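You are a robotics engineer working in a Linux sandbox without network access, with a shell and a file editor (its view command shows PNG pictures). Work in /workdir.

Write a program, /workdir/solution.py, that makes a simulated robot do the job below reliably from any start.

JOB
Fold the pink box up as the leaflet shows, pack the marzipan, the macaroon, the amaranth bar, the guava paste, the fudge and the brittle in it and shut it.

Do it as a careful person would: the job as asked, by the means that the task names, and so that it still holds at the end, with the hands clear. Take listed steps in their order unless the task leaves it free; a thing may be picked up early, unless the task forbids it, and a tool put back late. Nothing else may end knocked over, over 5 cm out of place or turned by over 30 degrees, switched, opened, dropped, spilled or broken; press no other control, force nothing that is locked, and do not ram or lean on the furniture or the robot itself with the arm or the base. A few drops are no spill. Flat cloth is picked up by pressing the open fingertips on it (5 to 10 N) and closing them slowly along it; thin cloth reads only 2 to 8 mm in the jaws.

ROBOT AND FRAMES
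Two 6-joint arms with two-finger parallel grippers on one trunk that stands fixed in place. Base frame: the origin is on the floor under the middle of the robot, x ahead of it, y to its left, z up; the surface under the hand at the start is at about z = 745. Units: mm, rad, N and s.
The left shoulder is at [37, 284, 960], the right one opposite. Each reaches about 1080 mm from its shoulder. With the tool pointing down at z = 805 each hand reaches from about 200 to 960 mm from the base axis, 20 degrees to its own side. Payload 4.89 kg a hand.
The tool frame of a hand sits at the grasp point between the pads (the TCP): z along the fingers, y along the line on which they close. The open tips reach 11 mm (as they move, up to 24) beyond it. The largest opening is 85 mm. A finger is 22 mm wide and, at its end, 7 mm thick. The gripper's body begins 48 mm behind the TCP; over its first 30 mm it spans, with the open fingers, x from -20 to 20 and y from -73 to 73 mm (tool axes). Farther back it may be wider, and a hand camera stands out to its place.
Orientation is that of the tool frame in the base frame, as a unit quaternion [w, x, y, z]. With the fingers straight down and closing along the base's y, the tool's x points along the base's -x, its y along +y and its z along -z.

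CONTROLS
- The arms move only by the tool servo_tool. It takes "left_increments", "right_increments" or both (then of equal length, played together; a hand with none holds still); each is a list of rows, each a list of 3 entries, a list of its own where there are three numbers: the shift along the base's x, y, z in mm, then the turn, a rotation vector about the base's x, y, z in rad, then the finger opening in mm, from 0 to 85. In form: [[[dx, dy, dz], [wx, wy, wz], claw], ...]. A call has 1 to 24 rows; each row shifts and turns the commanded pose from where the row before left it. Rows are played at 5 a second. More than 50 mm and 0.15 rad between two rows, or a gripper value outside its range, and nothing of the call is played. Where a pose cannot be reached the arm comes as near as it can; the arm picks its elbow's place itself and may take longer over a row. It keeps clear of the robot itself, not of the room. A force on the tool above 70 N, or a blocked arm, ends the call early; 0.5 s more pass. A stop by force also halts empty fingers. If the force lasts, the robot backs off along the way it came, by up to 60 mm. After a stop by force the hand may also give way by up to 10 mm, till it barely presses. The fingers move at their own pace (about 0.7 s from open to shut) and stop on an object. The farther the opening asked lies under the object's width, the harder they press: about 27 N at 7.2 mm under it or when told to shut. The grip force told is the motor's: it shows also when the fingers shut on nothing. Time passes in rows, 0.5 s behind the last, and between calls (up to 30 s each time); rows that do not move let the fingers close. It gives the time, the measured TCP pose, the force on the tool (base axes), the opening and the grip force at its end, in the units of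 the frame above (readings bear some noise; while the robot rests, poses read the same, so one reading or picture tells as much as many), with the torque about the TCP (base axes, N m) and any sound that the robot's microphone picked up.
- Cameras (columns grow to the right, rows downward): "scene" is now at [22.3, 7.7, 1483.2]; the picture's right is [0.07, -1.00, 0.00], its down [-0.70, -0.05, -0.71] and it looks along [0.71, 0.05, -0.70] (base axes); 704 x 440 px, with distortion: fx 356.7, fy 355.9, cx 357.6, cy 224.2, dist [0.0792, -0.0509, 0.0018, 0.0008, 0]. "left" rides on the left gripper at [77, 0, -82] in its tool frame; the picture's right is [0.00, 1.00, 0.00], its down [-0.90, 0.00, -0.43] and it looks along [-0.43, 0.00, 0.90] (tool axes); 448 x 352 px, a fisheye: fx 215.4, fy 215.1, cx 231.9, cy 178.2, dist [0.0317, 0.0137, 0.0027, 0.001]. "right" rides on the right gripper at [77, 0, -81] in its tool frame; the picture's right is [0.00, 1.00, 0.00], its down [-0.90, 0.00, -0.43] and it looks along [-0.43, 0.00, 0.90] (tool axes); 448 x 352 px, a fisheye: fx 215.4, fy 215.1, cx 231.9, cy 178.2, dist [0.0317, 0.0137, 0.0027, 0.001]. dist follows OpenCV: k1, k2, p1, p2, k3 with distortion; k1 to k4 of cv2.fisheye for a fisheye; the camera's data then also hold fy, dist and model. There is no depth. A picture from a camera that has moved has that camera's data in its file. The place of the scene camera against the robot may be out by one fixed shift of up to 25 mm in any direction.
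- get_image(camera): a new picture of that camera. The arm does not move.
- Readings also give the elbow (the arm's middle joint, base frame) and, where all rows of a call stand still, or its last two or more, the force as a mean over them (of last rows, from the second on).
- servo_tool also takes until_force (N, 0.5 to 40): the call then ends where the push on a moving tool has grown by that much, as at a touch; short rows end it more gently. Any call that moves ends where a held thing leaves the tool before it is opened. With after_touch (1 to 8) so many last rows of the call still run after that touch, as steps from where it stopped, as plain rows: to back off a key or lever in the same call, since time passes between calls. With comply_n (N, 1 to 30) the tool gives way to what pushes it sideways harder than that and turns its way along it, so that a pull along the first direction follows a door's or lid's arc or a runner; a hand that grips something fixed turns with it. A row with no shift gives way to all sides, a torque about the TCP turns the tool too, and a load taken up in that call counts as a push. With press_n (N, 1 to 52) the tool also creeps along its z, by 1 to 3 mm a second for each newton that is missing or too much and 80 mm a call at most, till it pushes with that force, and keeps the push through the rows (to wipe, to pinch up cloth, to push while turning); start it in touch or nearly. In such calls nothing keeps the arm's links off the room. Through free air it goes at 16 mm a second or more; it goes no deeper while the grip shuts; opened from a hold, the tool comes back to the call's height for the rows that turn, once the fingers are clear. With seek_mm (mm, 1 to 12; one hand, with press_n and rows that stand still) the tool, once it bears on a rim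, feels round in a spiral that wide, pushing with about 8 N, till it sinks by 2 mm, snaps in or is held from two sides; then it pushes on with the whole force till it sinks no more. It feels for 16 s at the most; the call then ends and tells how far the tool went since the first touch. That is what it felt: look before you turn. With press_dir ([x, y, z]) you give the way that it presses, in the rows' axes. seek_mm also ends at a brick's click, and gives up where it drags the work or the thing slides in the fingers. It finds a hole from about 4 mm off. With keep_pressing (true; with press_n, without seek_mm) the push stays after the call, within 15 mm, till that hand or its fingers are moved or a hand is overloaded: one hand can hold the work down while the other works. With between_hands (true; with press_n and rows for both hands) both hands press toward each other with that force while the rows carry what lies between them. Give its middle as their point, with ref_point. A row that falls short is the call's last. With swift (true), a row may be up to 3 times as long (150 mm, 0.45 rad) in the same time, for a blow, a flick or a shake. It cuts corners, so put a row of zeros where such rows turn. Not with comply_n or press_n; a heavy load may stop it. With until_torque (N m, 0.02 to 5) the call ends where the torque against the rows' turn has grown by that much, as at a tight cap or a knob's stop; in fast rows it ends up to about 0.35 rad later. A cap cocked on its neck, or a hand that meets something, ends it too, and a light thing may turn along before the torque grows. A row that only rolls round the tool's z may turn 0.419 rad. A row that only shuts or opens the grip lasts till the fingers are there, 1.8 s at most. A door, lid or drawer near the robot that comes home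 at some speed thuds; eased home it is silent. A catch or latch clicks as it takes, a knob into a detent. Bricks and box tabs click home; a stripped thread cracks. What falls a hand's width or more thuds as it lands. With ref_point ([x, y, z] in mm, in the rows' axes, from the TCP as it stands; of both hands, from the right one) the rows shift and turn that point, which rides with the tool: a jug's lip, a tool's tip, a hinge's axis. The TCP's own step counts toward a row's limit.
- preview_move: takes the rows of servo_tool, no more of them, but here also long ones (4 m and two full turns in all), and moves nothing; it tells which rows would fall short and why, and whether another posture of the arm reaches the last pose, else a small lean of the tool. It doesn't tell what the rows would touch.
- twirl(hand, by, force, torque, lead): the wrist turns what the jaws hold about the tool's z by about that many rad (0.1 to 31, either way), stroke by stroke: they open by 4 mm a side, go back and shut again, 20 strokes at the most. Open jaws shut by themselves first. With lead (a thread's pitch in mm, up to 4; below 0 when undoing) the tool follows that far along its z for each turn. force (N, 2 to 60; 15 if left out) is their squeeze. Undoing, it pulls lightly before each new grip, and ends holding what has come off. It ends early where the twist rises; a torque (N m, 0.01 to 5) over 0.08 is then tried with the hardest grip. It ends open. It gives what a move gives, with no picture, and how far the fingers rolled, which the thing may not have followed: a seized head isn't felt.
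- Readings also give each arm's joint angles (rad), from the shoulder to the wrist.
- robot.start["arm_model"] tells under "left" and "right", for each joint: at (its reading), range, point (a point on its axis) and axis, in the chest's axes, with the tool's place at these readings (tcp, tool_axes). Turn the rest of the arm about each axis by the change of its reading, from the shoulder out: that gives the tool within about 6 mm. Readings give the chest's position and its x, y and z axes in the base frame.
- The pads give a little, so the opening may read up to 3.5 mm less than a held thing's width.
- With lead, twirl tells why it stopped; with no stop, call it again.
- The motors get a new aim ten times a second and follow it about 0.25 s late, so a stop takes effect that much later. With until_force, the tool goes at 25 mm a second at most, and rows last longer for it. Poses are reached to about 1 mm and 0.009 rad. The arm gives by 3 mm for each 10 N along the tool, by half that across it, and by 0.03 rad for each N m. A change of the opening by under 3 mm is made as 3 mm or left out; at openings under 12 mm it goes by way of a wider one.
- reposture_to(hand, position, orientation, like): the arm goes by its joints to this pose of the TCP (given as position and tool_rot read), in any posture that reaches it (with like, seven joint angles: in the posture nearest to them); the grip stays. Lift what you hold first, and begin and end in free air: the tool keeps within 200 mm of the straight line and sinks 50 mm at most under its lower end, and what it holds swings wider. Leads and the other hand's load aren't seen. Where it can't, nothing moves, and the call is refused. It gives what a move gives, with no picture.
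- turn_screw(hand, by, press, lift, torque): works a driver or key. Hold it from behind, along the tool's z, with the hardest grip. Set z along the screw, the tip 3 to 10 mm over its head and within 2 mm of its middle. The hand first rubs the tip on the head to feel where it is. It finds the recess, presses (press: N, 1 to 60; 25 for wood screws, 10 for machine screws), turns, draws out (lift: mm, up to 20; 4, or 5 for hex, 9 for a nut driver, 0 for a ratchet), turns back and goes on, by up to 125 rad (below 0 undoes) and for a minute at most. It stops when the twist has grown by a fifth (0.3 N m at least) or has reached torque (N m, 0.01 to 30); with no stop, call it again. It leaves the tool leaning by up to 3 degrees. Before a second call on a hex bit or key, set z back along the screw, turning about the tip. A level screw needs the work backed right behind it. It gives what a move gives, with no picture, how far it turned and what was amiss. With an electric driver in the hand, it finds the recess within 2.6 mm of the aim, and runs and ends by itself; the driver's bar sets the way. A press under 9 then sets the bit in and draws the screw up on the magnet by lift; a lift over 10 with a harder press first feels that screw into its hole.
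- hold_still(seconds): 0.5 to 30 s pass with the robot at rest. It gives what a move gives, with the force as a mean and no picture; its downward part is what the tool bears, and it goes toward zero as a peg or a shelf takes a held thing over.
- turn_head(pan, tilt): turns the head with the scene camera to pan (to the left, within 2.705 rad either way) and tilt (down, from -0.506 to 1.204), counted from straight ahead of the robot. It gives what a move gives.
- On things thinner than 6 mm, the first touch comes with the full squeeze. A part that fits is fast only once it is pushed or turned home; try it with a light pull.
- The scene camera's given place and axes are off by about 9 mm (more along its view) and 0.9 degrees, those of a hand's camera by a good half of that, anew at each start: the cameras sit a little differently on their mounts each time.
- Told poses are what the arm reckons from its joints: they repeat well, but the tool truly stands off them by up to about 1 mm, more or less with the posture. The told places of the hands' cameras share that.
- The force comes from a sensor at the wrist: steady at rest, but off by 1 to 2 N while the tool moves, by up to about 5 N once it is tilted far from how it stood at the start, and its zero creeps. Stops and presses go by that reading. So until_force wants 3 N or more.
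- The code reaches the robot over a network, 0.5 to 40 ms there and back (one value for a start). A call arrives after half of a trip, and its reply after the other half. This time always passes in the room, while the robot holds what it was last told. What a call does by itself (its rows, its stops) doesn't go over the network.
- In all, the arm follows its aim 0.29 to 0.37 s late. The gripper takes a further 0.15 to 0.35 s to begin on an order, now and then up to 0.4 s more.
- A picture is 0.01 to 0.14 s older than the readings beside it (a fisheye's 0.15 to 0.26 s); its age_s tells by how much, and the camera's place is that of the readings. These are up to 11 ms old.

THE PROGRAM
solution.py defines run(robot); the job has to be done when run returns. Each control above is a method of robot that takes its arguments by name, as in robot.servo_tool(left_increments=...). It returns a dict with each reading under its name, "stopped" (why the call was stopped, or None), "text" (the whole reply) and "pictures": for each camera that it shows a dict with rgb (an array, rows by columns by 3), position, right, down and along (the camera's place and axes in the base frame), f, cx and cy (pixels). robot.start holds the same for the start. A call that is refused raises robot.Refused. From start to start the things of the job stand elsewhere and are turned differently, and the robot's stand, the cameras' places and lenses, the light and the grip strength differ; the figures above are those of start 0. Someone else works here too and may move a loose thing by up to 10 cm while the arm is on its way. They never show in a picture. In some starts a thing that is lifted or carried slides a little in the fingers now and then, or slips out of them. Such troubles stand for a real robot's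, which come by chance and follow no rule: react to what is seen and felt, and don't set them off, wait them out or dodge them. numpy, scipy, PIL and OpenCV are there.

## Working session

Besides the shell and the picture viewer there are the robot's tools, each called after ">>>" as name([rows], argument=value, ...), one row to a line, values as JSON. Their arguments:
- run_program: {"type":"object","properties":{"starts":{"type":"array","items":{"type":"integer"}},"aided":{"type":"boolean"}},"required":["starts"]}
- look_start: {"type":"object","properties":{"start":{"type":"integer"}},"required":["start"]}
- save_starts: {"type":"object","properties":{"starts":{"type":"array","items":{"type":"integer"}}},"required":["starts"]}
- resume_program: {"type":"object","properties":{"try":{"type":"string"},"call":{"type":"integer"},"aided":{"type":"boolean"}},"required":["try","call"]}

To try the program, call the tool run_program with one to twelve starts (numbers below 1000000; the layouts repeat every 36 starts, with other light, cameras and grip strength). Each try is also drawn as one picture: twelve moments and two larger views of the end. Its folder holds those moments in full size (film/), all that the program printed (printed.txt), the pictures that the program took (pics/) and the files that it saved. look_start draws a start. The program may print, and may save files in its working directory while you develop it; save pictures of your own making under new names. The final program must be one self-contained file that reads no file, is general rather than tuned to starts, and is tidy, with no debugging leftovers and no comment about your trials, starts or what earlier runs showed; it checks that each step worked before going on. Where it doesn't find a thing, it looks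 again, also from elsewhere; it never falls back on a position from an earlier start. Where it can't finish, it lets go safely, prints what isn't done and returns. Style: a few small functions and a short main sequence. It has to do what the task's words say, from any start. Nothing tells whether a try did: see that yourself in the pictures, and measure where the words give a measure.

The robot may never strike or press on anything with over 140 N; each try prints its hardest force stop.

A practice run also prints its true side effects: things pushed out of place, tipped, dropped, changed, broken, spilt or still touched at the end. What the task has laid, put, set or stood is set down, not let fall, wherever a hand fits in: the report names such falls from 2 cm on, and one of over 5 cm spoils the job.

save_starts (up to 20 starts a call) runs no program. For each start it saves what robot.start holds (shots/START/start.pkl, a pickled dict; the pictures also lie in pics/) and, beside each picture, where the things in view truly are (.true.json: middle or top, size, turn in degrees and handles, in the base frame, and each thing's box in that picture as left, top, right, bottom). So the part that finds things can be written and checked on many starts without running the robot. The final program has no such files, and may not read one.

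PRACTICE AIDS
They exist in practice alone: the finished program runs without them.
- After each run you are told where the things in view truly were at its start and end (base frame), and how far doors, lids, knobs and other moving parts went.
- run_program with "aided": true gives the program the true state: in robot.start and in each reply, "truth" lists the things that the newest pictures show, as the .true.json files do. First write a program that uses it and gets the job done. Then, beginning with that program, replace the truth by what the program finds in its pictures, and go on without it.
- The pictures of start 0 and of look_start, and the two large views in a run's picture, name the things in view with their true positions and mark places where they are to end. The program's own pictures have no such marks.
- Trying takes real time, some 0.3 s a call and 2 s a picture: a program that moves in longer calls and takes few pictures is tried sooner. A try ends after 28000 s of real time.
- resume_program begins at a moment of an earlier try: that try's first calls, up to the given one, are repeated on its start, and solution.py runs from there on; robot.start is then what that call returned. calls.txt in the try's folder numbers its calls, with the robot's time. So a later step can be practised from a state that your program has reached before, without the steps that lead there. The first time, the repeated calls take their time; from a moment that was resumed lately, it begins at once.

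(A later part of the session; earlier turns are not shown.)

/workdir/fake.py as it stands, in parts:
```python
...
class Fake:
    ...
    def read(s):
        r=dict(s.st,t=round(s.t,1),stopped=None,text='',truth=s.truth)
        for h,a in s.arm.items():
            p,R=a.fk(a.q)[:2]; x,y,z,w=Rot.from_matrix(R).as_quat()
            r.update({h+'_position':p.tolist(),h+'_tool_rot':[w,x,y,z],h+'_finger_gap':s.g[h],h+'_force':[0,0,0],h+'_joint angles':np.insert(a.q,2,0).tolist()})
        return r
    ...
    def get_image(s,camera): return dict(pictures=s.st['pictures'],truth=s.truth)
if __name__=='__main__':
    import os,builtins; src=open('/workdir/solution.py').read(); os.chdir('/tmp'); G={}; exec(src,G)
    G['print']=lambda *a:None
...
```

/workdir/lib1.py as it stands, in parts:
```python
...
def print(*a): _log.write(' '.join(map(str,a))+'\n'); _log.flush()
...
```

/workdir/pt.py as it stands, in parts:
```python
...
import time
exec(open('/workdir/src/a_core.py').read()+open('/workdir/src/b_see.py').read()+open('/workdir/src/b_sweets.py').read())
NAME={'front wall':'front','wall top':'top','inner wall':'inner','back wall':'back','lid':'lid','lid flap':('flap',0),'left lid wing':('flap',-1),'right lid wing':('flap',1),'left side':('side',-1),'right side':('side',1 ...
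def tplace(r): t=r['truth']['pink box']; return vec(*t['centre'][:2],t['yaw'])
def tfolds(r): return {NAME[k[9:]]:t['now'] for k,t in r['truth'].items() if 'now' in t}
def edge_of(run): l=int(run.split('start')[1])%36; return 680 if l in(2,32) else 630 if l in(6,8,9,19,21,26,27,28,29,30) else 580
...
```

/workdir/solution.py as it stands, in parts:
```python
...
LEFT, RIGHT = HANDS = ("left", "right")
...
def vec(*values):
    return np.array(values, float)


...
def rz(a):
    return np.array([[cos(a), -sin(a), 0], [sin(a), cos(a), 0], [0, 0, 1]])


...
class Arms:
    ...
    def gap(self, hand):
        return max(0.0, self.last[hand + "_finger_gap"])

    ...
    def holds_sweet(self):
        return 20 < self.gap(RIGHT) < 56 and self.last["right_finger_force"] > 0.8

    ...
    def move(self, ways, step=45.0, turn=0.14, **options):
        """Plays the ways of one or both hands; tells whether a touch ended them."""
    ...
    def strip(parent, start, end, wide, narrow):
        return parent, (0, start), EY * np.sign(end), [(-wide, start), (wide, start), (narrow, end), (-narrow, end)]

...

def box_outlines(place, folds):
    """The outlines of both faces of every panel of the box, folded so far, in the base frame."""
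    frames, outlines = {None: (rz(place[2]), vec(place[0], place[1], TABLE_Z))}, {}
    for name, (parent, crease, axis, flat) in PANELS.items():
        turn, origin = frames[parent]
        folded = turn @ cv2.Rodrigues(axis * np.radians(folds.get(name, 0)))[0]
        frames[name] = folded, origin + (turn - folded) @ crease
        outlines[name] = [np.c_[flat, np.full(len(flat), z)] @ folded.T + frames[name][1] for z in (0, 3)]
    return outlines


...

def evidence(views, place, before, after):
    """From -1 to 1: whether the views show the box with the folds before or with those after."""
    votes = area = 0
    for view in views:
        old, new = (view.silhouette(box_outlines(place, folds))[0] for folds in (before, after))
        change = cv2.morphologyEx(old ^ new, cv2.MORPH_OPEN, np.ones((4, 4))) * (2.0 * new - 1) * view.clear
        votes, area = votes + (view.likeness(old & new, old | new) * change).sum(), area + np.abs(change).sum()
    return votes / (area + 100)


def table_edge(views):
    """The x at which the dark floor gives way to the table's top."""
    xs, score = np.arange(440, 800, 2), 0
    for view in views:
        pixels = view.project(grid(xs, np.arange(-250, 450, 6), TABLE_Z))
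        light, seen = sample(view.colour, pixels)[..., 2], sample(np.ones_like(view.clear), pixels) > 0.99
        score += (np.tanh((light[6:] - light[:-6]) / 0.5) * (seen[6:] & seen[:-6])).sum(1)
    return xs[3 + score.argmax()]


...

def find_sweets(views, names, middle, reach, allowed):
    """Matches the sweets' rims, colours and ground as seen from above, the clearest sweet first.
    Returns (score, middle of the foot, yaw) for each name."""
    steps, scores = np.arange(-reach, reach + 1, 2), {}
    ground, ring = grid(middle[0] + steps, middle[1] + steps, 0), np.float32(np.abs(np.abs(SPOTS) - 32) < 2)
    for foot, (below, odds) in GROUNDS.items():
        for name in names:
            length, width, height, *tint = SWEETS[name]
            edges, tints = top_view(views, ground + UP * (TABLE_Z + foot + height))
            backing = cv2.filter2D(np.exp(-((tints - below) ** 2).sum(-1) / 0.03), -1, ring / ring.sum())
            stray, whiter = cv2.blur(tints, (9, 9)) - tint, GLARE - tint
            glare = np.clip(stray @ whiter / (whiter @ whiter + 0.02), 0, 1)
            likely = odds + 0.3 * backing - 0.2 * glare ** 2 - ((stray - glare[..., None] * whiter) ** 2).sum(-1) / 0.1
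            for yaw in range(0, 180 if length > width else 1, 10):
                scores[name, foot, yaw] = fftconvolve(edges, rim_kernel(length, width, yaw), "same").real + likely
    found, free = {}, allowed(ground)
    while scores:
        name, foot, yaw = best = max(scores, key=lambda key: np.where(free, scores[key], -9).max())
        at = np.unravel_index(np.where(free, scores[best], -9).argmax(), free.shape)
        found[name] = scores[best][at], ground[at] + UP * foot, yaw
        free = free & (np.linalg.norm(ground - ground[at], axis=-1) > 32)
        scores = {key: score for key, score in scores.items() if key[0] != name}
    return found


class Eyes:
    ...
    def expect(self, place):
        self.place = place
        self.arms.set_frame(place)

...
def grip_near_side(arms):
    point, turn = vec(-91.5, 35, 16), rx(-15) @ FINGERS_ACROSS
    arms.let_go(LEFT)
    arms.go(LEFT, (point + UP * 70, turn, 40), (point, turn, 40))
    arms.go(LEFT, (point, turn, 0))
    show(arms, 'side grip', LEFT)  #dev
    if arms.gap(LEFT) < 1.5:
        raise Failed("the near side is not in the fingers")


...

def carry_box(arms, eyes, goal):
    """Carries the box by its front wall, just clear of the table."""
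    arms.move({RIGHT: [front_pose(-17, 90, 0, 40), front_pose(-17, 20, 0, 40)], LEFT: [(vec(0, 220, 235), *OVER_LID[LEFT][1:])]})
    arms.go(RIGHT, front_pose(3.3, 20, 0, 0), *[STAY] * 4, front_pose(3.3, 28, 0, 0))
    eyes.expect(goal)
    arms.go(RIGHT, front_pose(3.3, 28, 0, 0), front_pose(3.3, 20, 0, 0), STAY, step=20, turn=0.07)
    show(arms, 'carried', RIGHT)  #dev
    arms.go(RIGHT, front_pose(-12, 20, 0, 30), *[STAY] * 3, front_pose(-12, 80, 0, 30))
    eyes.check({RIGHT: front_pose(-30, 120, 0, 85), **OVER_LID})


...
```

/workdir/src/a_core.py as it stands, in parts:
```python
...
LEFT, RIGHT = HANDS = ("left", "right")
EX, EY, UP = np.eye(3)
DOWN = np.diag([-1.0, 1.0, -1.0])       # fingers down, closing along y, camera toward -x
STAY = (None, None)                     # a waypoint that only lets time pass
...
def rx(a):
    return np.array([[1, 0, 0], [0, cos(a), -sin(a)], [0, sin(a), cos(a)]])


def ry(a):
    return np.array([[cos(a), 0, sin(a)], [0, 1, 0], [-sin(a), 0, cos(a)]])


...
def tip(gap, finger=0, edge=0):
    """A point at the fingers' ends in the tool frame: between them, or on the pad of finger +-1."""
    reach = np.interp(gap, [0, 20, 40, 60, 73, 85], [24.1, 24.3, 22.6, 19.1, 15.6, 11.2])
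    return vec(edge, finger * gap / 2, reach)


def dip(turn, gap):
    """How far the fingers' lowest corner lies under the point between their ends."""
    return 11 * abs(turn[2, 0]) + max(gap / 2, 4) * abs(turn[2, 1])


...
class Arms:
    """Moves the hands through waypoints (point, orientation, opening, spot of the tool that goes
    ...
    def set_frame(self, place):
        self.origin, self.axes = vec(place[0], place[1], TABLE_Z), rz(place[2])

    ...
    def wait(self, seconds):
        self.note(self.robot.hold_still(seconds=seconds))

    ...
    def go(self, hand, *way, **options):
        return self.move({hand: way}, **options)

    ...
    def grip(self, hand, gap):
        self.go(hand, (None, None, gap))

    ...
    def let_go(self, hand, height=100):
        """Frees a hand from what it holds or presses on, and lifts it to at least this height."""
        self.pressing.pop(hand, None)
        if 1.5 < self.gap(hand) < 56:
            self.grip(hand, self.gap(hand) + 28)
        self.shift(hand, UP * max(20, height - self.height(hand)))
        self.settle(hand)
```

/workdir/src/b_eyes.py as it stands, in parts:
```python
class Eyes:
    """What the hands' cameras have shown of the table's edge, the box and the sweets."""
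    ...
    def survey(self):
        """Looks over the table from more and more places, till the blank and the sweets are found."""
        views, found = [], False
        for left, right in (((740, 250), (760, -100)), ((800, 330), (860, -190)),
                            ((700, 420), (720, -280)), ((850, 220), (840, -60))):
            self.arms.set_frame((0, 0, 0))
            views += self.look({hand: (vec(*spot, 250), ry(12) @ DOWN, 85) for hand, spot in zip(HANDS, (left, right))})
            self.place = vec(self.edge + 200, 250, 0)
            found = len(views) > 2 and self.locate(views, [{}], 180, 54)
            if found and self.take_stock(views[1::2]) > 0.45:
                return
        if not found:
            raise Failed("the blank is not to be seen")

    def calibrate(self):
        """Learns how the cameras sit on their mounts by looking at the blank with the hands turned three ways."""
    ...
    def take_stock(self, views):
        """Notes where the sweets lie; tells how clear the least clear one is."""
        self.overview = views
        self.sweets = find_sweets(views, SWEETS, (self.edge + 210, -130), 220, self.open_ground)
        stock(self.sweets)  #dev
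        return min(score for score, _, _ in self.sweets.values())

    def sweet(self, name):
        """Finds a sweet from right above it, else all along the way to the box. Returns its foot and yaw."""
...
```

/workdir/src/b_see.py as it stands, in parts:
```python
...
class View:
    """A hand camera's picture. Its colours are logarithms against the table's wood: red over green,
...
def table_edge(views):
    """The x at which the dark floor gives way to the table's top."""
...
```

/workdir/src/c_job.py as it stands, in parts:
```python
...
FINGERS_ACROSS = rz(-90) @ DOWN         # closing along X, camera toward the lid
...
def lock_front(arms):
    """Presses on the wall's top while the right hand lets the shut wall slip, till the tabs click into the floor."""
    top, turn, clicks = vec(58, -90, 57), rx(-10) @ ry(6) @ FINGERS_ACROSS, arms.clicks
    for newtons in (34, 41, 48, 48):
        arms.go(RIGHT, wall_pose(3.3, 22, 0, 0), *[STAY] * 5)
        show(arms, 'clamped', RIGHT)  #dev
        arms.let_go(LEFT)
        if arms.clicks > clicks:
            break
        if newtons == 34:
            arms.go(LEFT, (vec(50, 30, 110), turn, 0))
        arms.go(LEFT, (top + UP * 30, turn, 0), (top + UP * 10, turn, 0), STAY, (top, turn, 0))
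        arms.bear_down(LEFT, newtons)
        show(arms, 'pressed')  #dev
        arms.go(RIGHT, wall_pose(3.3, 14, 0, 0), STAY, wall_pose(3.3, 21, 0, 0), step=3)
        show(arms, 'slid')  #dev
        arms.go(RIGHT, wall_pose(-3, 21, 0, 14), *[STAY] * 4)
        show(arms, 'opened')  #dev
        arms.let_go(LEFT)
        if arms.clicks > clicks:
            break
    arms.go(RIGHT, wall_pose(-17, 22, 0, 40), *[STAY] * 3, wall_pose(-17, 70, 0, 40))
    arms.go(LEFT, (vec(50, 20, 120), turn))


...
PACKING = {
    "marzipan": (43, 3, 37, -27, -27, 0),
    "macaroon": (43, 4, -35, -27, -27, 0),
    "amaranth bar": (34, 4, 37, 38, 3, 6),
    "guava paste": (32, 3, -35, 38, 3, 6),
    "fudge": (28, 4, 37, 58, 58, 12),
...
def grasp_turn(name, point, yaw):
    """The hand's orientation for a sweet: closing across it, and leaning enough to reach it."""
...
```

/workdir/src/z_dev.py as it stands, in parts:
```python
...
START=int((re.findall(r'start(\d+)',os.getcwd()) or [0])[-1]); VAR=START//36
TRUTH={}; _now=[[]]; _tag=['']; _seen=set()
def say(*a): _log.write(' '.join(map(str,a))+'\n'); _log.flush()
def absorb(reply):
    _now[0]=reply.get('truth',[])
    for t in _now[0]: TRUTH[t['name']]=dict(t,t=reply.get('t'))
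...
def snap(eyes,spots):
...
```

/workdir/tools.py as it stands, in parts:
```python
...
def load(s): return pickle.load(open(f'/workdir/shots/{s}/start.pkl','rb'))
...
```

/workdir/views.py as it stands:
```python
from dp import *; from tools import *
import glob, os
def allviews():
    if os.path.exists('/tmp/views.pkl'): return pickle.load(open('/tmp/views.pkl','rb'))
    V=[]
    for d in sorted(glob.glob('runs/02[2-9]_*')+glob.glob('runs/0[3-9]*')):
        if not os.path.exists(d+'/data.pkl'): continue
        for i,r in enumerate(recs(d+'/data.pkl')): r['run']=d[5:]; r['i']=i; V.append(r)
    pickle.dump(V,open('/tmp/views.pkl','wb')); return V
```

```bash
    pitch = np.degrees(np.arcsin(abs(turn[2, 0]))) - PACK_LEAN
    return low + SWEETS[name][0] / 2 * abs(sin(pitch)) + width / 2 * sin(tilt) if arms.holds_sweet() else None


def put(arms, eyes, name, hang):
    """Carries the held sweet low over the front wall and sets it down; tells whether it got there."""
    width, _, x, entry, y, tilt = PACKING[name]
    turn, spot = rx(tilt) @ ry(-PACK_LEAN) @ DOWN, tip(width)
    arms.set_frame(eyes.place)
    start = arms.axes.T @ (eyes.sweets[name][1] - vec(*eyes.place[:2], 0))
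    way = [(start[0], start[1], 66)] if np.linalg.norm(start) < 150 else [(x, -155, 46), (x, -135, 66)]
    arms.go(RIGHT, *[(vec(*point) + UP * hang, turn, None, spot) for point in way + [(x, -45, 66), (x, entry, 50), (x, entry, 36)]])
    if not arms.holds_sweet():
        return False
    if arms.go(RIGHT, (vec(x, entry, 6 + hang), turn, None, spot), until_force=5):
        hang = arms.height(RIGHT) - 3
    arms.go(RIGHT, *[(vec(x, y, z + hang), turn, None, spot) for z in (6, 3)], STAY, until_force=6)
    show(arms, 'down ' + name, RIGHT)  #dev
    held = arms.holds_sweet()
    arms.grip(RIGHT, width + 7)
    arms.go(RIGHT, (vec(x, y, 45), turn, None, spot), (*OVER_BOX[RIGHT][:2], None, spot), step=25)
    return held


def pack(arms, eyes):
    eyes.check(OVER_BOX)
    for name, (_, _, x, _, y, _) in PACKING.items():
        for again in range(5):
            hang = pick(arms, eyes, name, again // 2)
            packed = hang is not None and put(arms, eyes, name, hang)
            if not packed:
                say('   LOST', name)  #dev
                arms.let_go(RIGHT, 130)
                continue
            eyes.packed[name] = x, y
            eyes.check(OVER_BOX)
            where(arms, name)  #dev
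            break
        else:
            raise Failed(f"the {name} does not stay in the fingers")


def swing_lid(arms):
    """Swings the lid shut with one closed hand while the other stops the box and tucks the flap in."""
    def behind_lid(angle, clear=0):
        hinge, along, normal = lid_frame(angle)
        clear += np.interp(angle, [28, 55], [12, 5])
        return hinge + along * 150 - normal * clear, rx(np.interp(angle, [28, 90, 165], [-68, -55, -25])) @ DOWN, 0

    def poke(y, z):
        return vec(-20, y, z), rx(55) @ ry(-15) @ DOWN, 0

    stop = rx(30) @ ry(-25) @ DOWN
    arms.go(RIGHT, *[(vec(-20, y, z), stop, 0) for y, z in ((-135, 110), (-125, 25), (-104, 25))])
    arms.go(LEFT, *[(vec(0, y, z), behind_lid(28)[1], 0) for y, z in ((400, 290), (400, 220), (380, 90))],
            *[behind_lid(a) for a in (*np.linspace(28, 90, 8), *range(100, 161, 10), 164)], STAY)
    show(arms, 'shut 164')  #dev
    arms.go(RIGHT, (vec(-20, -125, 30), stop, 0), poke(-125, 69))
    arms.go(RIGHT, poke(-78, 69), STAY, step=12)
    show(arms, 'tucked')  #dev
    arms.move({LEFT: [behind_lid(167), behind_lid(170), STAY], RIGHT: [poke(-78, 66), poke(-82, 63), STAY]}, step=5)
    arms.go(RIGHT, poke(-125, 69))
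    show(arms, 'out')  #dev
    arms.go(LEFT, behind_lid(175), behind_lid(180), behind_lid(180, -8), STAY, until_force=15)
    show(arms, 'pressed')  #dev
    arms.wait(4)
    arms.go(LEFT, behind_lid(180, 20), step=4)
    arms.go(LEFT, behind_lid(180, 110), step=10)


def shut(arms, eyes):
    spots = {RIGHT: (vec(-30, -190, 150), ry(-20) @ rx(15) @ DOWN, 85), LEFT: (vec(0, 60, 290), rx(-15) @ DOWN, 85)}
    attempt(arms, eyes, spots, {"back": 90, "lid": 91}, swing_lid, halfway={"back": 50, "lid": 54})


# ---------------------------------------------------------------- the job

STEPS = {
    "laying the blank at the table's edge": place_blank,
    "folding the sides": fold_sides,
    "folding the ears": fold_ears,
    "folding the front wall": fold_front,
    "folding the back wall": fold_back,
    "folding the wings and the flap": fold_flaps,
    "packing the sweets": pack,
    "shutting the lid": shut,
}


def give_up(arms):
    """Sets down what is held, and lifts both hands clear."""
    for hand in HANDS:
        with suppress(Failed, arms.robot.Refused):
            arms.settle(hand)
            if hand == RIGHT and arms.holds_sweet():
                arms.shift(hand, -UP * arms.height(hand), until_force=4)
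            arms.let_go(hand, 170)


def run(robot):
    arms = Arms(robot)
    eyes = Eyes(arms)
    for count, step in enumerate(STEPS.values()):
        try:
            step(arms, eyes)
        except (Failed, robot.Refused) as why:
            give_up(arms)
            print(f"Not done ({why}):", ", ".join(list(STEPS)[count:]))
            return
    print("The box is folded, packed and shut.")
EOF
sed -i 's/^import re$/import re\nfrom contextlib import suppress/' src/a_core.py
cat > src/z_dev.py <<'EOF'


# ---------------------------------------------------------------- dev only
import os, pickle, json, time, traceback
_log=open('log.txt','w'); _dat=open('data.pkl','wb')
START=int((re.findall(r'start(\d+)',os.getcwd()) or [0])[-1]); VAR=START//36
TRUTH={}; _now=[[]]; _tag=['']; _seen=set()
def say(*a): _log.write(' '.join(map(str,a))+'\n'); _log.flush()
def absorb(reply):
    _now[0]=reply.get('truth',[])
    for t in _now[0]: TRUTH[t['name']]=dict(t,t=reply.get('t'))
def trace(arms,reply):
    absorb(reply)
    extra=[l for l in reply['text'].split('\n') if l and not l.startswith(('t:','left_','right_','chest','head','stopped'))]
    if extra: say('   NOTE',str(extra)[:300])
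    if reply['stopped']: say('   STOPPED',reply['stopped'][:90])
def angles():
    o=''
    for t in _now[0]:
        if t['name']=='pink box': o+=f"box {t['centre'][0]:.0f} {t['centre'][1]:.0f} y{t['yaw']:.0f} "+(f"z{t['centre'][2]:.0f} t{t['tilt']} " if t['tilt'] else '')
    for t in sorted(_now[0],key=lambda t:t['name']):
        if 'now' in t and abs(t['now'])>1.5: o+=f"{''.join(w[0] for w in t['name'].split()[2:]) if t['name']!='pink box lid' else 'lid'}={t['now']:.0f} "
    return o
def _where(arms,k):
    p,R=arms.pose(k); return arms.axes.T@(p+R@tip(arms.gap(k))-arms.origin)
def show(arms,tag,h=None):
    o=_tag[0]=tag
    for k in HANDS:
        if h in (None,k): o+=f" |{k[0]} {np.round(_where(arms,k)).astype(int).tolist()} F{np.round(arms.force(k)).astype(int).tolist()} g{arms.gap(k):.0f}".replace(', ',' ')
    say(f"[{arms.last['t']}]",o,angles())
def snap(eyes,spots):
    arms=eyes.arms; pics={}; views=[]; now={}
    for c in spots:
        r=arms.robot.get_image(camera=c); absorb(r); now.update({t['name']:t for t in _now[0]}); views.append(View(r['pictures'][c],eyes.mounts[c],eyes.edge))
        if 'heard' in r['text']: say('   HEARD IN PICTURE')
        p=dict(r['pictures'][c]); p['truth']=r.get('truth',[]); p['rgb']=cv2.imencode('.png',np.asarray(p['rgb'])[...,::-1].copy())[1]; pics[c]=p
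    _now[0]=list(now.values())
    pickle.dump(dict(tag=_tag[0],t=arms.last['t'],pics=pics,truth=dict(TRUTH),state={k:getattr(eyes,k,None) for k in ('place','folds','edge','mounts','sweets','packed')}),_dat); _dat.flush()
    return views
def located(eyes,place,q):
    t=TRUTH.get('pink box'); e=(place-vec(*t['centre'][:2],t['yaw'])).round(1) if t else ''
    say(f"[{eyes.arms.last['t']}] LOOK",place.round(1),'q%.2f'%q,'err',e,angles())
def stock(found):
    o=''
    for n in SWEETS:
        if n in found:
            s,p,y=found[n]; t=TRUTH.get(n); o+=f" | {n[:4]} {s:.2f} "+(f"e{np.linalg.norm(p[:2]-t['centre'][:2]):.0f}" if t else f"{p[0]:.0f},{p[1]:.0f}")+(f" z{p[2]:.0f}" if p[2]!=9 else '')
    say('   sweets',o)
def where(arms,name):
    t=TRUTH.get(name)
    if t: say('   at',name,(arms.axes.T@(vec(*t['centre'])-arms.origin)).round(),t['yaw'],t['tilt'])
_run=run
def run(robot):
    try: absorb(robot.start); _run(robot)
    except Exception as e: say(traceback.format_exc()); print('CRASH',repr(e)[:100])
EOF
cat > mk <<'EOF'
#!/bin/bash
# mk [extra file] : dev build ;  mk final : tidy build
cd /workdir
if [ "$1" = final ]; then cat src/a_core.py src/b_see.py src/b_sweets.py src/b_eyes.py src/c_job.py | grep -v '#dev$' > solution.py
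else cat src/a_core.py src/b_see.py src/b_sweets.py src/b_eyes.py src/c_job.py src/z_dev.py $1 > solution.py; fi
EOF
./mk && python -c "import ast;ast.parse(open('solution.py').read())" && wc solution.py
```

```text
 1190  7608 58145 solution.py
```

```bash
cd /workdir && cat > fk.py <<'EOF'
"""fk.py layouts... : run solution.py on the kinematic stand-in"""
import sys,os,builtins,copy,numpy as np,cv2
from fake import *
from multiprocessing import Pool
RATIO=float(os.environ.get('RATIO',0.5))
def one(s):
    src=open('/workdir/solution.py').read().replace('arms.gap(LEFT) < 1.5','False').replace('if arms.holds_sweet() else None','if 1 else None').replace('if not arms.holds_sweet():','if 0:').replace('held = arms.holds_sweet()','held = True')
    d=f'/tmp/f{s}/start{s}'; os.makedirs(d,exist_ok=True); os.chdir(d); G={}; exec(src,G); out=[]; tag=['']; vec=G['vec']; rz=G['rz']
    G['show']=lambda a,t,h=None:tag.__setitem__(0,t.split('[')[0]); G['where']=lambda *a:None
    f=Fake(s,None,lambda *a:out.append(f'{s} after "{tag[0]}" '+' '.join(map(str,a)).strip())); T={t['name']:t for t in f.truth}
    st=dict(place=vec(*T['pink box']['centre'][:2],T['pink box']['yaw']),drags=0,clear=1e9,goals=[]); E=G['Eyes']; N=list(G['SWEETS'])
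    A=np.array([(-78,36),(-78,-36),(0,36),(0,-36),(78,36),(78,-36)],float); P=np.array([T[n]['centre'][:2] for n in N])
    R=rz(np.degrees(np.angle(((P-P.mean(0))@[1,1j]*np.conj(A@[1,1j])).sum())))[:2,:2]; board=P.mean(0)+G['around']([(115,75),(-115,75),(-115,-75),(115,-75)])@R.T
    def init(e,arms): e.arms=arms; e.edge=680 if s in(2,32) else 630 if s in(6,8,9,19,21,26,27,28,29,30) else 580; e.folds={}; e.packed={}; e.sweets={}; e.mounts={}; e.overview=e.first=[]
    def look(e,spots): e.arms.move({h:[p,G['STAY'],G['STAY']] for h,p in spots.items()}); tag[0]+='+look'; return list(spots)
    def locate(e,*a): e.expect(st['place']); return True
    def fs(*a): return {n:(1,vec(*T[n]['centre'][:2],9),T[n]['yaw']) for n in N}
    E.__init__=init; E.look=look; E.locate=locate; G['find_sweets']=fs; G['evidence']=lambda *a:1; G['fit_box']=lambda *a:(st['place'],1); G['table_edge']=lambda v:eyes[0].edge; G['located']=lambda *a:None
    eyes=[]; i0=E.__init__; E.__init__=lambda e,a:(i0(e,a),eyes.append(e))[0]
    dr=G['drag']
    def dr2(arms,shift,*a):
        dr(arms,shift,*a); st['drags']+=1
        for k in np.linspace(0,1,6):
            o=G['stacked'](G['box_outlines'](st['place']+shift*RATIO*k,{}))[:,:2]; st['clear']=min(st['clear'],np.linalg.norm(o[::3,None]-board[None],axis=2).min())
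        st['place']=st['place']+shift*RATIO
    G['drag']=dr2; cb=G['carry_box']
    def cb2(arms,e,goal): st['goals']+=[st['place'].round().tolist(),goal.round().tolist()]; st['place']=goal; cb(arms,e,goal)
    G['carry_box']=cb2; G['print']=lambda *a:out.append(f'{s} '+' '.join(map(str,a))) if 'folded,' not in a[0] else None
    G['run'](f)
    return out,f"{s}: t {f.t:.0f} calls {f.n} drags {st['drags']} board clear {st['clear']:.0f} {st['goals']}"
if __name__=='__main__':
    L=[int(a) for a in sys.argv[1:]] or range(36)
    for s,(out,info) in zip(L,Pool(2).map(one,L)):
        if os.environ.get('INFO'): print(info)
        [print(o) for o in out[:int(os.environ.get('N',3))]]
EOF
sed -i "s/h+'_force':\[0,0,0\],/h+'_force':[0,0,0],h+'_finger_force':0,/" fake.py; time INFO=1 N=20 python fk.py 5 2
```

```text
5: t 466 calls 245 drags 2 board clear 56 [[685.0, 266.0, -15.0], [704.0, 170.0, 20.0]]
5 after "+look" FAKE call 2 ['left', 'right'] gap 255 ['link', 'link'] low 152 link dq 0.31 elbow 0.03 xmax 974 3 [('r', 2, 142, 0.35, [0.1, 1.3, 0.0, 0.8, 1.5, 0.1])] ('r', 2, 142, 0.35)
5 after "+look+look" FAKE call 3 ['left', 'right'] gap 218 ['w2', 'block'] low 174 link dq 0.20 elbow 0.03 xmax 961 5 [('r', 0, 81, 0.18, [0.1, 1.3, 0.0, 0.9, 1.5, 0.0])] ('r', 0, 81, 0.18)
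5 after "clamped" FAKE call 82 ['left'] gap 12 ['w2', 'w3'] low 100 link dq 0.06 elbow 1.38 xmax 824 0 []
5 after "clamped" FAKE call 83 ['left'] gap 8 ['w2', 'w3'] low 89 link dq 0.01 elbow 1.39 xmax 808 0 []
5 after "clamped" FAKE call 84 ['left'] gap 8 ['w2', 'w3'] low 89 link dq 0.00 elbow 1.39 xmax 808 0 []
5 after "pressed" FAKE call 85 ['right'] gap 8 ['w2', 'w3'] low 61 link dq 0.00 elbow 1.14 xmax 647 0 []
5 after "slid" FAKE call 86 ['right'] gap 8 ['w2', 'w3'] low 68 link dq 0.00 elbow 1.14 xmax 648 0 []
5 after "clamped" FAKE call 90 ['left'] gap 12 ['w2', 'w3'] low 100 link dq 0.07 elbow 1.38 xmax 808 0 []
5 after "clamped" FAKE call 91 ['left'] gap 7 ['w2', 'w3'] low 87 link dq 0.01 elbow 1.39 xmax 808 0 []
5 after "clamped" FAKE call 92 ['left'] gap 7 ['w2', 'w3'] low 87 link dq 0.00 elbow 1.39 xmax 808 0 []
5 after "pressed" FAKE call 93 ['right'] gap 7 ['w2', 'w3'] low 61 link dq 0.00 elbow 1.14 xmax 647 0 []
5 after "slid" FAKE call 94 ['right'] gap 7 ['w2', 'w3'] low 68 link dq 0.00 elbow 1.14 xmax 648 0 []
5 after "clamped" FAKE call 98 ['left'] gap 12 ['w2', 'w3'] low 100 link dq 0.07 elbow 1.38 xmax 808 0 []
5 after "clamped" FAKE call 99 ['left'] gap 6 ['w2', 'w3'] low 85 link dq 0.01 elbow 1.39 xmax 808 0 []
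5 after "clamped" FAKE call 100 ['left'] gap 6 ['w2', 'w3'] low 85 link dq 0.00 elbow 1.39 xmax 808 0 []
5 after "pressed" FAKE call 101 ['right'] gap 7 ['w2', 'w3'] low 61 link dq 0.00 elbow 1.14 xmax 647 0 []
5 after "slid" FAKE call 102 ['right'] gap 6 ['w2', 'w3'] low 68 link dq 0.00 elbow 1.14 xmax 648 0 []
5 after "clamped" FAKE call 106 ['left'] gap 12 ['w2', 'w3'] low 100 link dq 0.07 elbow 1.38 xmax 808 0 []
5 after "clamped" FAKE call 107 ['left'] gap 6 ['w2', 'w3'] low 85 link dq 0.01 elbow 1.39 xmax 808 0 []
5 after "clamped" FAKE call 108 ['left'] gap 6 ['w2', 'w3'] low 85 link dq 0.00 elbow 1.39 xmax 808 0 []
2: t 472 calls 245 drags 2 board clear 39 [[786.0, 223.0, -14.0], [792.0, 170.0, 31.0]]
2 after "+look" FAKE call 2 ['left', 'right'] gap 255 ['link', 'link'] low 152 link dq 0.31 elbow 0.03 xmax 974 3 [('r', 2, 142, 0.35, [0.1, 1.3, 0.0, 0.8, 1.5, 0.1])] ('r', 2, 142, 0.35)
2 after "+look+look" FAKE call 3 ['left', 'right'] gap 282 ['link', 'block'] low 108 link dq 0.17 elbow 0.03 xmax 976 16 [('r', 0, 121, 0.28, [0.1, 1.3, 0.0, 0.9, 1.5, 0.0])] ('r', 13, 278, 0.52)
2 after "+look+look+look" FAKE call 4 ['left', 'right'] gap 255 ['knuckle', 'block'] low 118 link dq 0.20 elbow 0.10 xmax 991 5 [('r', 0, 243, 0.43, [0.3, 1.4, 0.0, 1.6, 1.2, -1.5])] ('r', 0, 243, 0.43)
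2 after "clamped" FAKE call 82 ['left'] gap 13 ['w2', 'w3'] low 100 link dq 0.05 elbow 0.88 xmax 925 0 []
2 after "clamped" FAKE call 83 ['left'] gap 8 ['w2', 'w3'] low 89 link dq 0.01 elbow 0.89 xmax 910 0 []
2 after "clamped" FAKE call 84 ['left'] gap 8 ['w2', 'w3'] low 89 link dq 0.00 elbow 0.89 xmax 910 0 []
2 after "pressed" FAKE call 85 ['right'] gap 9 ['w2', 'w3'] low 61 link dq 0.00 elbow 0.97 xmax 750 0 []
2 after "slid" FAKE call 86 ['right'] gap 9 ['w2', 'w3'] low 68 link dq 0.00 elbow 0.97 xmax 750 0 []
2 after "clamped" FAKE call 90 ['left'] gap 13 ['w2', 'w3'] low 100 link dq 0.07 elbow 0.88 xmax 910 0 []
2 after "clamped" FAKE call 91 ['left'] gap 8 ['w2', 'w3'] low 87 link dq 0.01 elbow 0.90 xmax 910 0 []
2 after "clamped" FAKE call 92 ['left'] gap 8 ['w2', 'w3'] low 87 link dq 0.00 elbow 0.90 xmax 910 0 []
2 after "pressed" FAKE call 93 ['right'] gap 8 ['w2', 'w3'] low 61 link dq 0.00 elbow 0.97 xmax 750 0 []
2 after "slid" FAKE call 94 ['right'] gap 8 ['w2', 'w3'] low 68 link dq 0.00 elbow 0.97 xmax 750 0 []
2 after "clamped" FAKE call 98 ['left'] gap 13 ['w2', 'w3'] low 100 link dq 0.07 elbow 0.88 xmax 910 0 []
2 after "clamped" FAKE call 99 ['left'] gap 7 ['w2', 'w3'] low 85 link dq 0.01 elbow 0.90 xmax 910 0 []
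2 after "clamped" FAKE call 100 ['left'] gap 7 ['w2', 'w3'] low 85 link dq 0.00 elbow 0.90 xmax 910 0 []
2 after "pressed" FAKE call 101 ['right'] gap 7 ['w2', 'w3'] low 61 link dq 0.00 elbow 0.97 xmax 750 0 []
2 after "slid" FAKE call 102 ['right'] gap 7 ['w2', 'w3'] low 68 link dq 0.00 elbow 0.97 xmax 750 0 []
2 after "clamped" FAKE call 106 ['left'] gap 13 ['w2', 'w3'] low 100 link dq 0.07 elbow 0.88 xmax 910 0 []
2 after "clamped" FAKE call 107 ['left'] gap 7 ['w2', 'w3'] low 85 link dq 0.01 elbow 0.90 xmax 910 0 []
real	0m5.407s
user	0m7.815s
sys	0m0.244s
```

```bash
cd /workdir && python - <<'EOF'
p='src/b_eyes.py'; s=open(p).read()
s=s.replace('''        for left, right in (((740, 250), (760, -100)), ((800, 330), (860, -190)),
                            ((700, 420), (720, -280)), ((850, 220), (840, -60))):
            self.arms.set_frame((0, 0, 0))
            views += self.look({hand: (vec(*spot, 250), ry(12) @ DOWN, 85) for hand, spot in zip(HANDS, (left, right))})
''','''        for tilt, *spots in ((12, (740, 250), (740, -100)), (-3, (830, 330), (840, -190)),
                             (12, (700, 420), (720, -280)), (-8, (850, 220), (820, -60))):
            self.arms.set_frame((0, 0, 0))
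            views += self.look({hand: (vec(*spot, 240), ry(tilt) @ DOWN, 85) for hand, spot in zip(HANDS, spots)})
''')
open(p,'w').write(s)
p='src/c_job.py'; s=open(p).read()
s=s.replace("rx(-10) @ ry(6) @ FINGERS_ACROSS","rx(-14) @ ry(9) @ FINGERS_ACROSS")
open(p,'w').write(s)
EOF
./mk; INFO=1 N=4 python fk.py | cut -c1-210
```

```text
0: t 464 calls 245 drags 2 board clear 40 [[686.0, 206.0, -15.0], [704.0, 170.0, 20.0]]
1: t 467 calls 245 drags 2 board clear 53 [[688.0, 251.0, -14.0], [704.0, 170.0, 20.0]]
2: t 468 calls 245 drags 2 board clear 39 [[786.0, 223.0, -14.0], [792.0, 170.0, 31.0]]
3: t 476 calls 251 drags 3 board clear 53 [[684.0, 193.0, -15.0], [704.0, 170.0, 20.0]]
3 after "down guava paste+look" FAKE call 217 ['right'] gap 285 ['tip', 'knuckle'] low 159 link dq 0.27 elbow 0.28 xmax 1021 0 []
4: t 464 calls 245 drags 2 board clear 40 [[687.0, 228.0, -15.0], [704.0, 170.0, 20.0]]
5: t 464 calls 245 drags 2 board clear 56 [[685.0, 266.0, -15.0], [704.0, 170.0, 20.0]]
5 after "down guava paste+look" FAKE call 211 ['right'] gap 280 ['tip', 'knuckle'] low 160 link dq 0.34 elbow 0.19 xmax 1000 0 []
6: t 465 calls 245 drags 2 board clear 50 [[736.0, 229.0, -15.0], [748.0, 170.0, 26.0]]
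7: t 475 calls 251 drags 3 board clear 64 [[684.0, 192.0, -15.0], [704.0, 170.0, 20.0]]
8: t 465 calls 245 drags 2 board clear 38 [[736.0, 225.0, -14.0], [748.0, 170.0, 26.0]]
9: t 466 calls 245 drags 2 board clear 44 [[737.0, 192.0, -15.0], [748.0, 170.0, 26.0]]
10: t 467 calls 245 drags 2 board clear 40 [[687.0, 194.0, -15.0], [704.0, 170.0, 20.0]]
11: t 464 calls 245 drags 2 board clear 34 [[686.0, 211.0, -15.0], [704.0, 170.0, 20.0]]
12: t 471 calls 245 drags 2 board clear 48 [[686.0, 224.0, -15.0], [704.0, 170.0, 20.0]]
13: t 467 calls 245 drags 2 board clear 48 [[687.0, 195.0, -15.0], [704.0, 170.0, 20.0]]
14: t 466 calls 245 drags 2 board clear 54 [[687.0, 213.0, -15.0], [704.0, 170.0, 20.0]]
15: t 473 calls 245 drags 2 board clear 43 [[687.0, 284.0, -15.0], [704.0, 182.0, 20.0]]
16: t 462 calls 245 drags 2 board clear 45 [[687.0, 292.0, -15.0], [704.0, 192.0, 20.0]]
17: t 470 calls 245 drags 2 board clear 111 [[686.0, 194.0, -14.0], [704.0, 170.0, 20.0]]
18: t 467 calls 245 drags 2 board clear 46 [[686.0, 193.0, -14.0], [704.0, 170.0, 20.0]]
19: t 466 calls 245 drags 2 board clear 18 [[737.0, 228.0, -15.0], [748.0, 170.0, 26.0]]
20: t 470 calls 251 drags 3 board clear 42 [[684.0, 317.0, -15.0], [704.0, 214.0, 20.0]]
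21: t 487 calls 251 drags 3 board clear 52 [[735.0, 321.0, -15.0], [748.0, 213.0, 26.0]]
22: t 476 calls 251 drags 3 board clear 62 [[684.0, 195.0, -15.0], [704.0, 170.0, 20.0]]
23: t 465 calls 245 drags 2 board clear 44 [[687.0, 257.0, -14.0], [704.0, 170.0, 20.0]]
24: t 466 calls 245 drags 2 board clear 45 [[687.0, 192.0, -15.0], [704.0, 170.0, 20.0]]
25: t 477 calls 251 drags 3 board clear 68 [[684.0, 193.0, -15.0], [704.0, 170.0, 20.0]]
26: t 469 calls 245 drags 2 board clear 27 [[737.0, 189.0, -14.0], [748.0, 170.0, 26.0]]
27: t 465 calls 245 drags 2 board clear 52 [[736.0, 268.0, -14.0], [748.0, 170.0, 26.0]]
28: t 471 calls 245 drags 2 board clear 38 [[736.0, 256.0, -14.0], [748.0, 170.0, 26.0]]
29: t 485 calls 251 drags 3 board clear 39 [[734.0, 194.0, -15.0], [748.0, 170.0, 26.0]]
30: t 469 calls 245 drags 2 board clear 49 [[736.0, 189.0, -15.0], [748.0, 170.0, 26.0]]
31: t 474 calls 245 drags 2 board clear 162 [[686.0, 190.0, -14.0], [704.0, 170.0, 20.0]]
31 after "down guava paste+look" FAKE call 211 ['right'] gap 290 ['tip', 'link'] low 158 link dq 0.19 elbow 0.44 xmax 1033 0 []
31 after "down guava paste+look+look" FAKE call 212 ['right'] gap 637 ['tip', 'w2'] low 162 link dq 0.08 elbow 0.56 xmax 1033 0 []
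31 after "down guava paste+look+look+look" FAKE call 213 ['right'] gap 637 ['tip', 'w2'] low 86 link dq 0.06 elbow 0.59 xmax 1034 0 []
31 after "down guava paste+look+look+look" FAKE call 214 ['right'] gap 640 ['tip', 'w2'] low 57 link dq 0.04 elbow 0.60 xmax 1034 0 []
32: t 468 calls 245 drags 2 board clear 31 [[786.0, 204.0, -14.0], [792.0, 170.0, 31.0]]
33: t 465 calls 245 drags 2 board clear 24 [[688.0, 199.0, -14.0], [704.0, 170.0, 20.0]]
34: t 478 calls 251 drags 3 board clear 74 [[684.0, 196.0, -15.0], [704.0, 170.0, 20.0]]
35: t 471 calls 251 drags 3 board clear 46 [[684.0, 297.0, -15.0], [704.0, 195.0, 20.0]]
```

```bash
cd /workdir && sed -i "s#open('/workdir/src/b_sweets.py').read())#open('/workdir/src/b_sweets.py').read()+open('/workdir/src/b_eyes.py').read())#" pt.py && cat > c7.py <<'EOF'
from pt import *
import collections
# table edge from start pictures
E=[]
for s in range(36):
    st=load(s); E.append(table_edge([View(st['pictures'][h],np.zeros(6),600) for h in HANDS])-edge_of(f'start{s}'))
print(np.array(E))
located=lambda e,p,q:setattr(e,'q',q); stock=lambda *a:None
class A:
    def set_frame(s,p): pass
out=collections.defaultdict(list)
for run in RUNS:
    M,_,_,cv=calibrate(run)
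    if not M: continue
    R=[r for r in V if r['run']==run]; e=Eyes.__new__(Eyes); e.arms=A(); e.edge=edge_of(run); e.folds={}; e.packed={}
    e.place=tplace([r for r in R if r['tag']=='calib'][0]); t=time.time()
    sv=View(R[0]['pics']['right'],M['right'],e.edge); e.take_stock([sv]+cv[1::2]); T=R[0]['truth']
    print(run,'%.1fs'%(time.time()-t),' '.join(f"{s:.2f}/{np.linalg.norm(p[:2]-T[n]['centre'][:2]):.0f}" for n,(s,p,y) in e.sweets.items()))
    for r in R[1:]:
        if r['tag'][:4] in('over','boar','shut','pres','tuck','cali') or 'pink box' not in r['truth']: continue
        for d in ((3,-3,1),(-60,70,8)):
            for hs in (('left',),('right',)) if r['tag']!='drag' else (HANDS,):
                if not all(h in r['pics'] for h in hs): continue
                vs=[View(r['pics'][h],M[h]*(r['tag']!='drag'),e.edge) for h in hs]; e.place=tplace(r)+d; t=time.time(); ok=e.locate(vs,[tfolds(r)])
                out[r['tag'].split()[0][:7]+(r['tag'][5:9] if r['tag'][:5]=='front' else ''),hs[0][0],d[0]].append((ok,np.linalg.norm((e.place-tplace(r))[:2]),time.time()-t))
for k,v in out.items():
    v=np.array(v); ok=v[:,0]>0; print(k,len(v),'ok',ok.sum(),'err',np.sort(v[ok,1])[-3:].round(0),'%.1fs'%v[:,2].mean())
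EOF
time python c7.py
```

```text
[ -2  -8  -6   0   6   0   2   0  -4  -6   0  -4   2   4  -4   6  -2  -2
  -4   2   0 -10  -4   2   2  -4   2  -4   4  -4  -6  -2  -4  -2  -2  -6]Traceback (most recent call last):
  File "/workdir/c7.py", line 17, in <module>
    sv=View(R[0]['pics']['right'],M['right'],e.edge); e.take_stock([sv]+cv[1::2]); T=R[0]['truth']
                                                      ~~~~~~~~~~~~^^^^^^^^^^^^^^^
  File "<string>", line 529, in take_stock
NameError: name 'stock' is not defined

real	0m6.229s
user	0m5.342s
sys	0m1.045s
```

```bash
cd /workdir && cat >> pt.py <<'EOF'
located=lambda e,p,q:setattr(e,'q',q); stock=lambda *a:None; say=lambda *a:None
EOF
time python c7.py | tail -n +3
```

```text
022_start0 1.9s 1.00/3 0.88/1 0.88/4 0.85/5 0.78/5 0.77/4
022_start16 2.7s 0.84/8 0.81/1 0.77/4 0.70/3 0.63/1 0.61/1
022_start2 2.1s 0.91/5 0.83/5 0.82/2 0.70/3 0.68/6 0.58/5
022_start20 2.1s 1.05/2 0.89/1 0.82/4 0.74/4 0.62/4 0.60/3
022_start21 1.9s 0.92/3 0.90/5 0.86/1 0.84/5 0.77/6 0.70/6
022_start28 2.1s 0.83/3 0.82/3 0.79/2 0.78/4 0.69/1 0.46/3
022_start29 2.0s 0.97/6 0.97/3 0.93/4 0.84/2 0.83/9 0.69/6
022_start5 1.7s 0.94/4 0.92/5 0.86/6 0.73/29 0.72/7 0.63/139
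023_start0 2.1s 0.81/4 0.81/1 0.79/1 0.75/5 0.72/3 0.68/4
023_start110 1.3s 1.15/5 0.92/4 0.90/5 0.88/4 0.87/4 0.69/5
023_start160 2.1s 1.00/2 0.88/6 0.87/3 0.78/91 0.77/108 0.76/4
023_start200 2.0s 1.03/2 0.90/4 0.89/3 0.77/5 0.63/3 0.59/2
023_start65 1.6s 1.03/7 1.01/5 1.00/8 1.00/4 0.89/11 0.77/10
023_start93 2.0s 0.90/4 0.87/5 0.84/4 0.79/73 0.72/6 0.31/135
('held', 'l', 3) 20 ok 20 err [3. 3. 4.] 0.3s
('held', 'r', 3) 20 ok 11 err [27. 28. 38.] 0.3s
('held', 'l', -60) 20 ok 20 err [3. 3. 4.] 0.3s
('held', 'r', -60) 20 ok 2 err [14. 56.] 0.3s
('side', 'l', 3) 22 ok 22 err [3. 3. 3.] 0.3s
('side', 'r', 3) 22 ok 6 err [25. 28. 50.] 0.3s
('side', 'l', -60) 22 ok 17 err [38. 44. 73.] 0.3s
('side', 'r', -60) 22 ok 3 err [ 32.  48. 198.] 0.3s
('back', 'l', 3) 13 ok 13 err [4. 6. 8.] 0.3s
('back', 'r', 3) 13 ok 1 err [17.] 0.2s
('back', 'l', -60) 13 ok 12 err [3. 4. 8.] 0.3s
('back', 'r', -60) 13 ok 2 err [192. 206.] 0.3s
('swapped', 'l', 3) 11 ok 0 err [] 0.3s
('swapped', 'r', 3) 11 ok 11 err [2. 2. 2.] 0.3s
('swapped', 'l', -60) 11 ok 1 err [195.] 0.3s
('swapped', 'r', -60) 11 ok 11 err [2. 2. 2.] 0.3s
('front ear', 'l', 3) 11 ok 0 err [] 0.3s
('front ear', 'r', 3) 11 ok 11 err [2. 3. 3.] 0.3s
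('front ear', 'l', -60) 11 ok 0 err [] 0.2s
('front ear', 'r', -60) 11 ok 11 err [ 2.  3. 16.] 0.3s
('front rai', 'l', 3) 11 ok 0 err [] 0.3s
('front rai', 'r', 3) 11 ok 11 err [2. 3. 3.] 0.3s
('front rai', 'l', -60) 11 ok 0 err [] 0.3s
('front rai', 'r', -60) 11 ok 11 err [2. 3. 3.] 0.3s
('front rol', 'l', 3) 11 ok 0 err [] 0.3s
('front rol', 'r', 3) 11 ok 11 err [3. 3. 4.] 0.3s
('front rol', 'l', -60) 11 ok 0 err [] 0.3s
('front rol', 'r', -60) 11 ok 11 err [3. 3. 5.] 0.3s
('front loc', 'l', 3) 11 ok 5 err [2. 3. 4.] 0.3s
('front loc', 'r', 3) 11 ok 11 err [3. 3. 4.] 0.3s
('front loc', 'l', -60) 11 ok 5 err [2. 3. 4.] 0.3s
('front loc', 'r', -60) 11 ok 10 err [3. 3. 4.] 0.3s
('turned', 'l', 3) 11 ok 11 err [3. 3. 4.] 0.3s
('turned', 'r', 3) 11 ok 11 err [2. 2. 2.] 0.3s
('turned', 'l', -60) 11 ok 10 err [3. 3. 5.] 0.3s
('turned', 'r', -60) 11 ok 11 err [2. 2. 2.] 0.3s
('twisted', 'l', 3) 6 ok 6 err [4. 4. 6.] 0.4s
('twisted', 'r', 3) 6 ok 0 err [] 0.4s
('twisted', 'l', -60) 6 ok 4 err [  3.   4. 134.] 0.4s
('twisted', 'r', -60) 6 ok 0 err [] 0.3s
('squeeze', 'l', 3) 6 ok 4 err [ 6.  8. 13.] 0.3s
('squeeze', 'r', 3) 6 ok 0 err [] 0.3s
('squeeze', 'l', -60) 6 ok 3 err [4. 6. 8.] 0.3s
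('squeeze', 'r', -60) 6 ok 0 err [] 0.3s
('open', 'l', 3) 2 ok 0 err [] 0.3s
('open', 'r', 3) 2 ok 2 err [3. 3.] 0.3s
('open', 'l', -60) 2 ok 0 err [] 0.3s
('open', 'r', -60) 2 ok 1 err [3.] 0.3s
('lifted', 'r', 3) 12 ok 6 err [3. 4. 9.] 0.2s
('lifted', 'r', -60) 12 ok 4 err [ 2.  4. 90.] 0.2s
('above', 'r', 3) 12 ok 12 err [ 7.  8. 10.] 0.3s
('above', 'r', -60) 12 ok 4 err [ 7.  7. 10.] 0.3s
('packed', 'l', 3) 12 ok 10 err [4. 4. 6.] 0.3s
('packed', 'r', 3) 12 ok 12 err [4. 4. 5.] 0.3s
('packed', 'l', -60) 12 ok 10 err [4. 4. 6.] 0.3s
('packed', 'r', -60) 12 ok 9 err [3. 3. 4.] 0.3s
('later', 'l', 3) 2 ok 2 err [1. 2.] 0.3s
('later', 'r', 3) 2 ok 2 err [1. 1.] 0.4s
('later', 'l', -60) 2 ok 2 err [1. 2.] 0.3s
('later', 'r', -60) 2 ok 2 err [1. 1.] 0.3s
('drag', 'l', 3) 27 ok 26 err [8. 8. 8.] 0.5s
('drag', 'l', -60) 27 ok 26 err [8. 8. 8.] 0.5s
real	4m37.380s
user	4m30.729s
sys	0m6.763s
```

```bash
cd /workdir && cat > src/x_grip.py <<'EOF'

_job=run
def run(robot):
    if START not in (77,113): return _job(robot)
    try:
        absorb(robot.start); arms=Arms(robot); eyes=Eyes(arms); eyes.place=vec(900,500,0)
        for name,n in (('guava paste',7),('marzipan',3)):
            t=TRUTH[name]; eyes.sweets[name]=(1,vec(*t['centre'][:2],9),t['yaw']); eyes.sweet(name)
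            point,yaw=vec(*t['centre'][:2],9),t['yaw']; w=PACKING[name][0]; turn,spot=grasp_turn(name,point,yaw),tip(w); low=2.5+dip(turn,w)
            arms.go(RIGHT,*[(point+UP*z,turn,w+18,spot) for z in (70,36,low)],STAY)
            for k in range(n):
                for scheme in ((([-3],[2,-3],[-2]),([-4],[2,-4],[-5]))[START==113]):
                    o=f'{name[:5]} {scheme}'; rd=lambda:f" {arms.gap(RIGHT):.1f}/{arms.last['right_finger_force']:.1f}"
                    for d in scheme: arms.grip(RIGHT,w+d); o+=rd()
                    arms.wait(0.6); o+=rd()
                    arms.go(RIGHT,(point+UP*(low+12),turn,None,spot),step=20); o+=' up'+rd()
                    if k%3==0: snap(eyes,[RIGHT]); o+=f" z{TRUTH[name]['centre'][2]:.0f}"
                    arms.go(RIGHT,(point+UP*low,turn,None,spot)); arms.grip(RIGHT,w+18); say(o)
            arms.let_go(RIGHT,130)
    except Exception as e: say(traceback.format_exc()); print('CRASH',repr(e)[:100])
EOF
./mk src/x_grip.py
```

```text
(no output)
```

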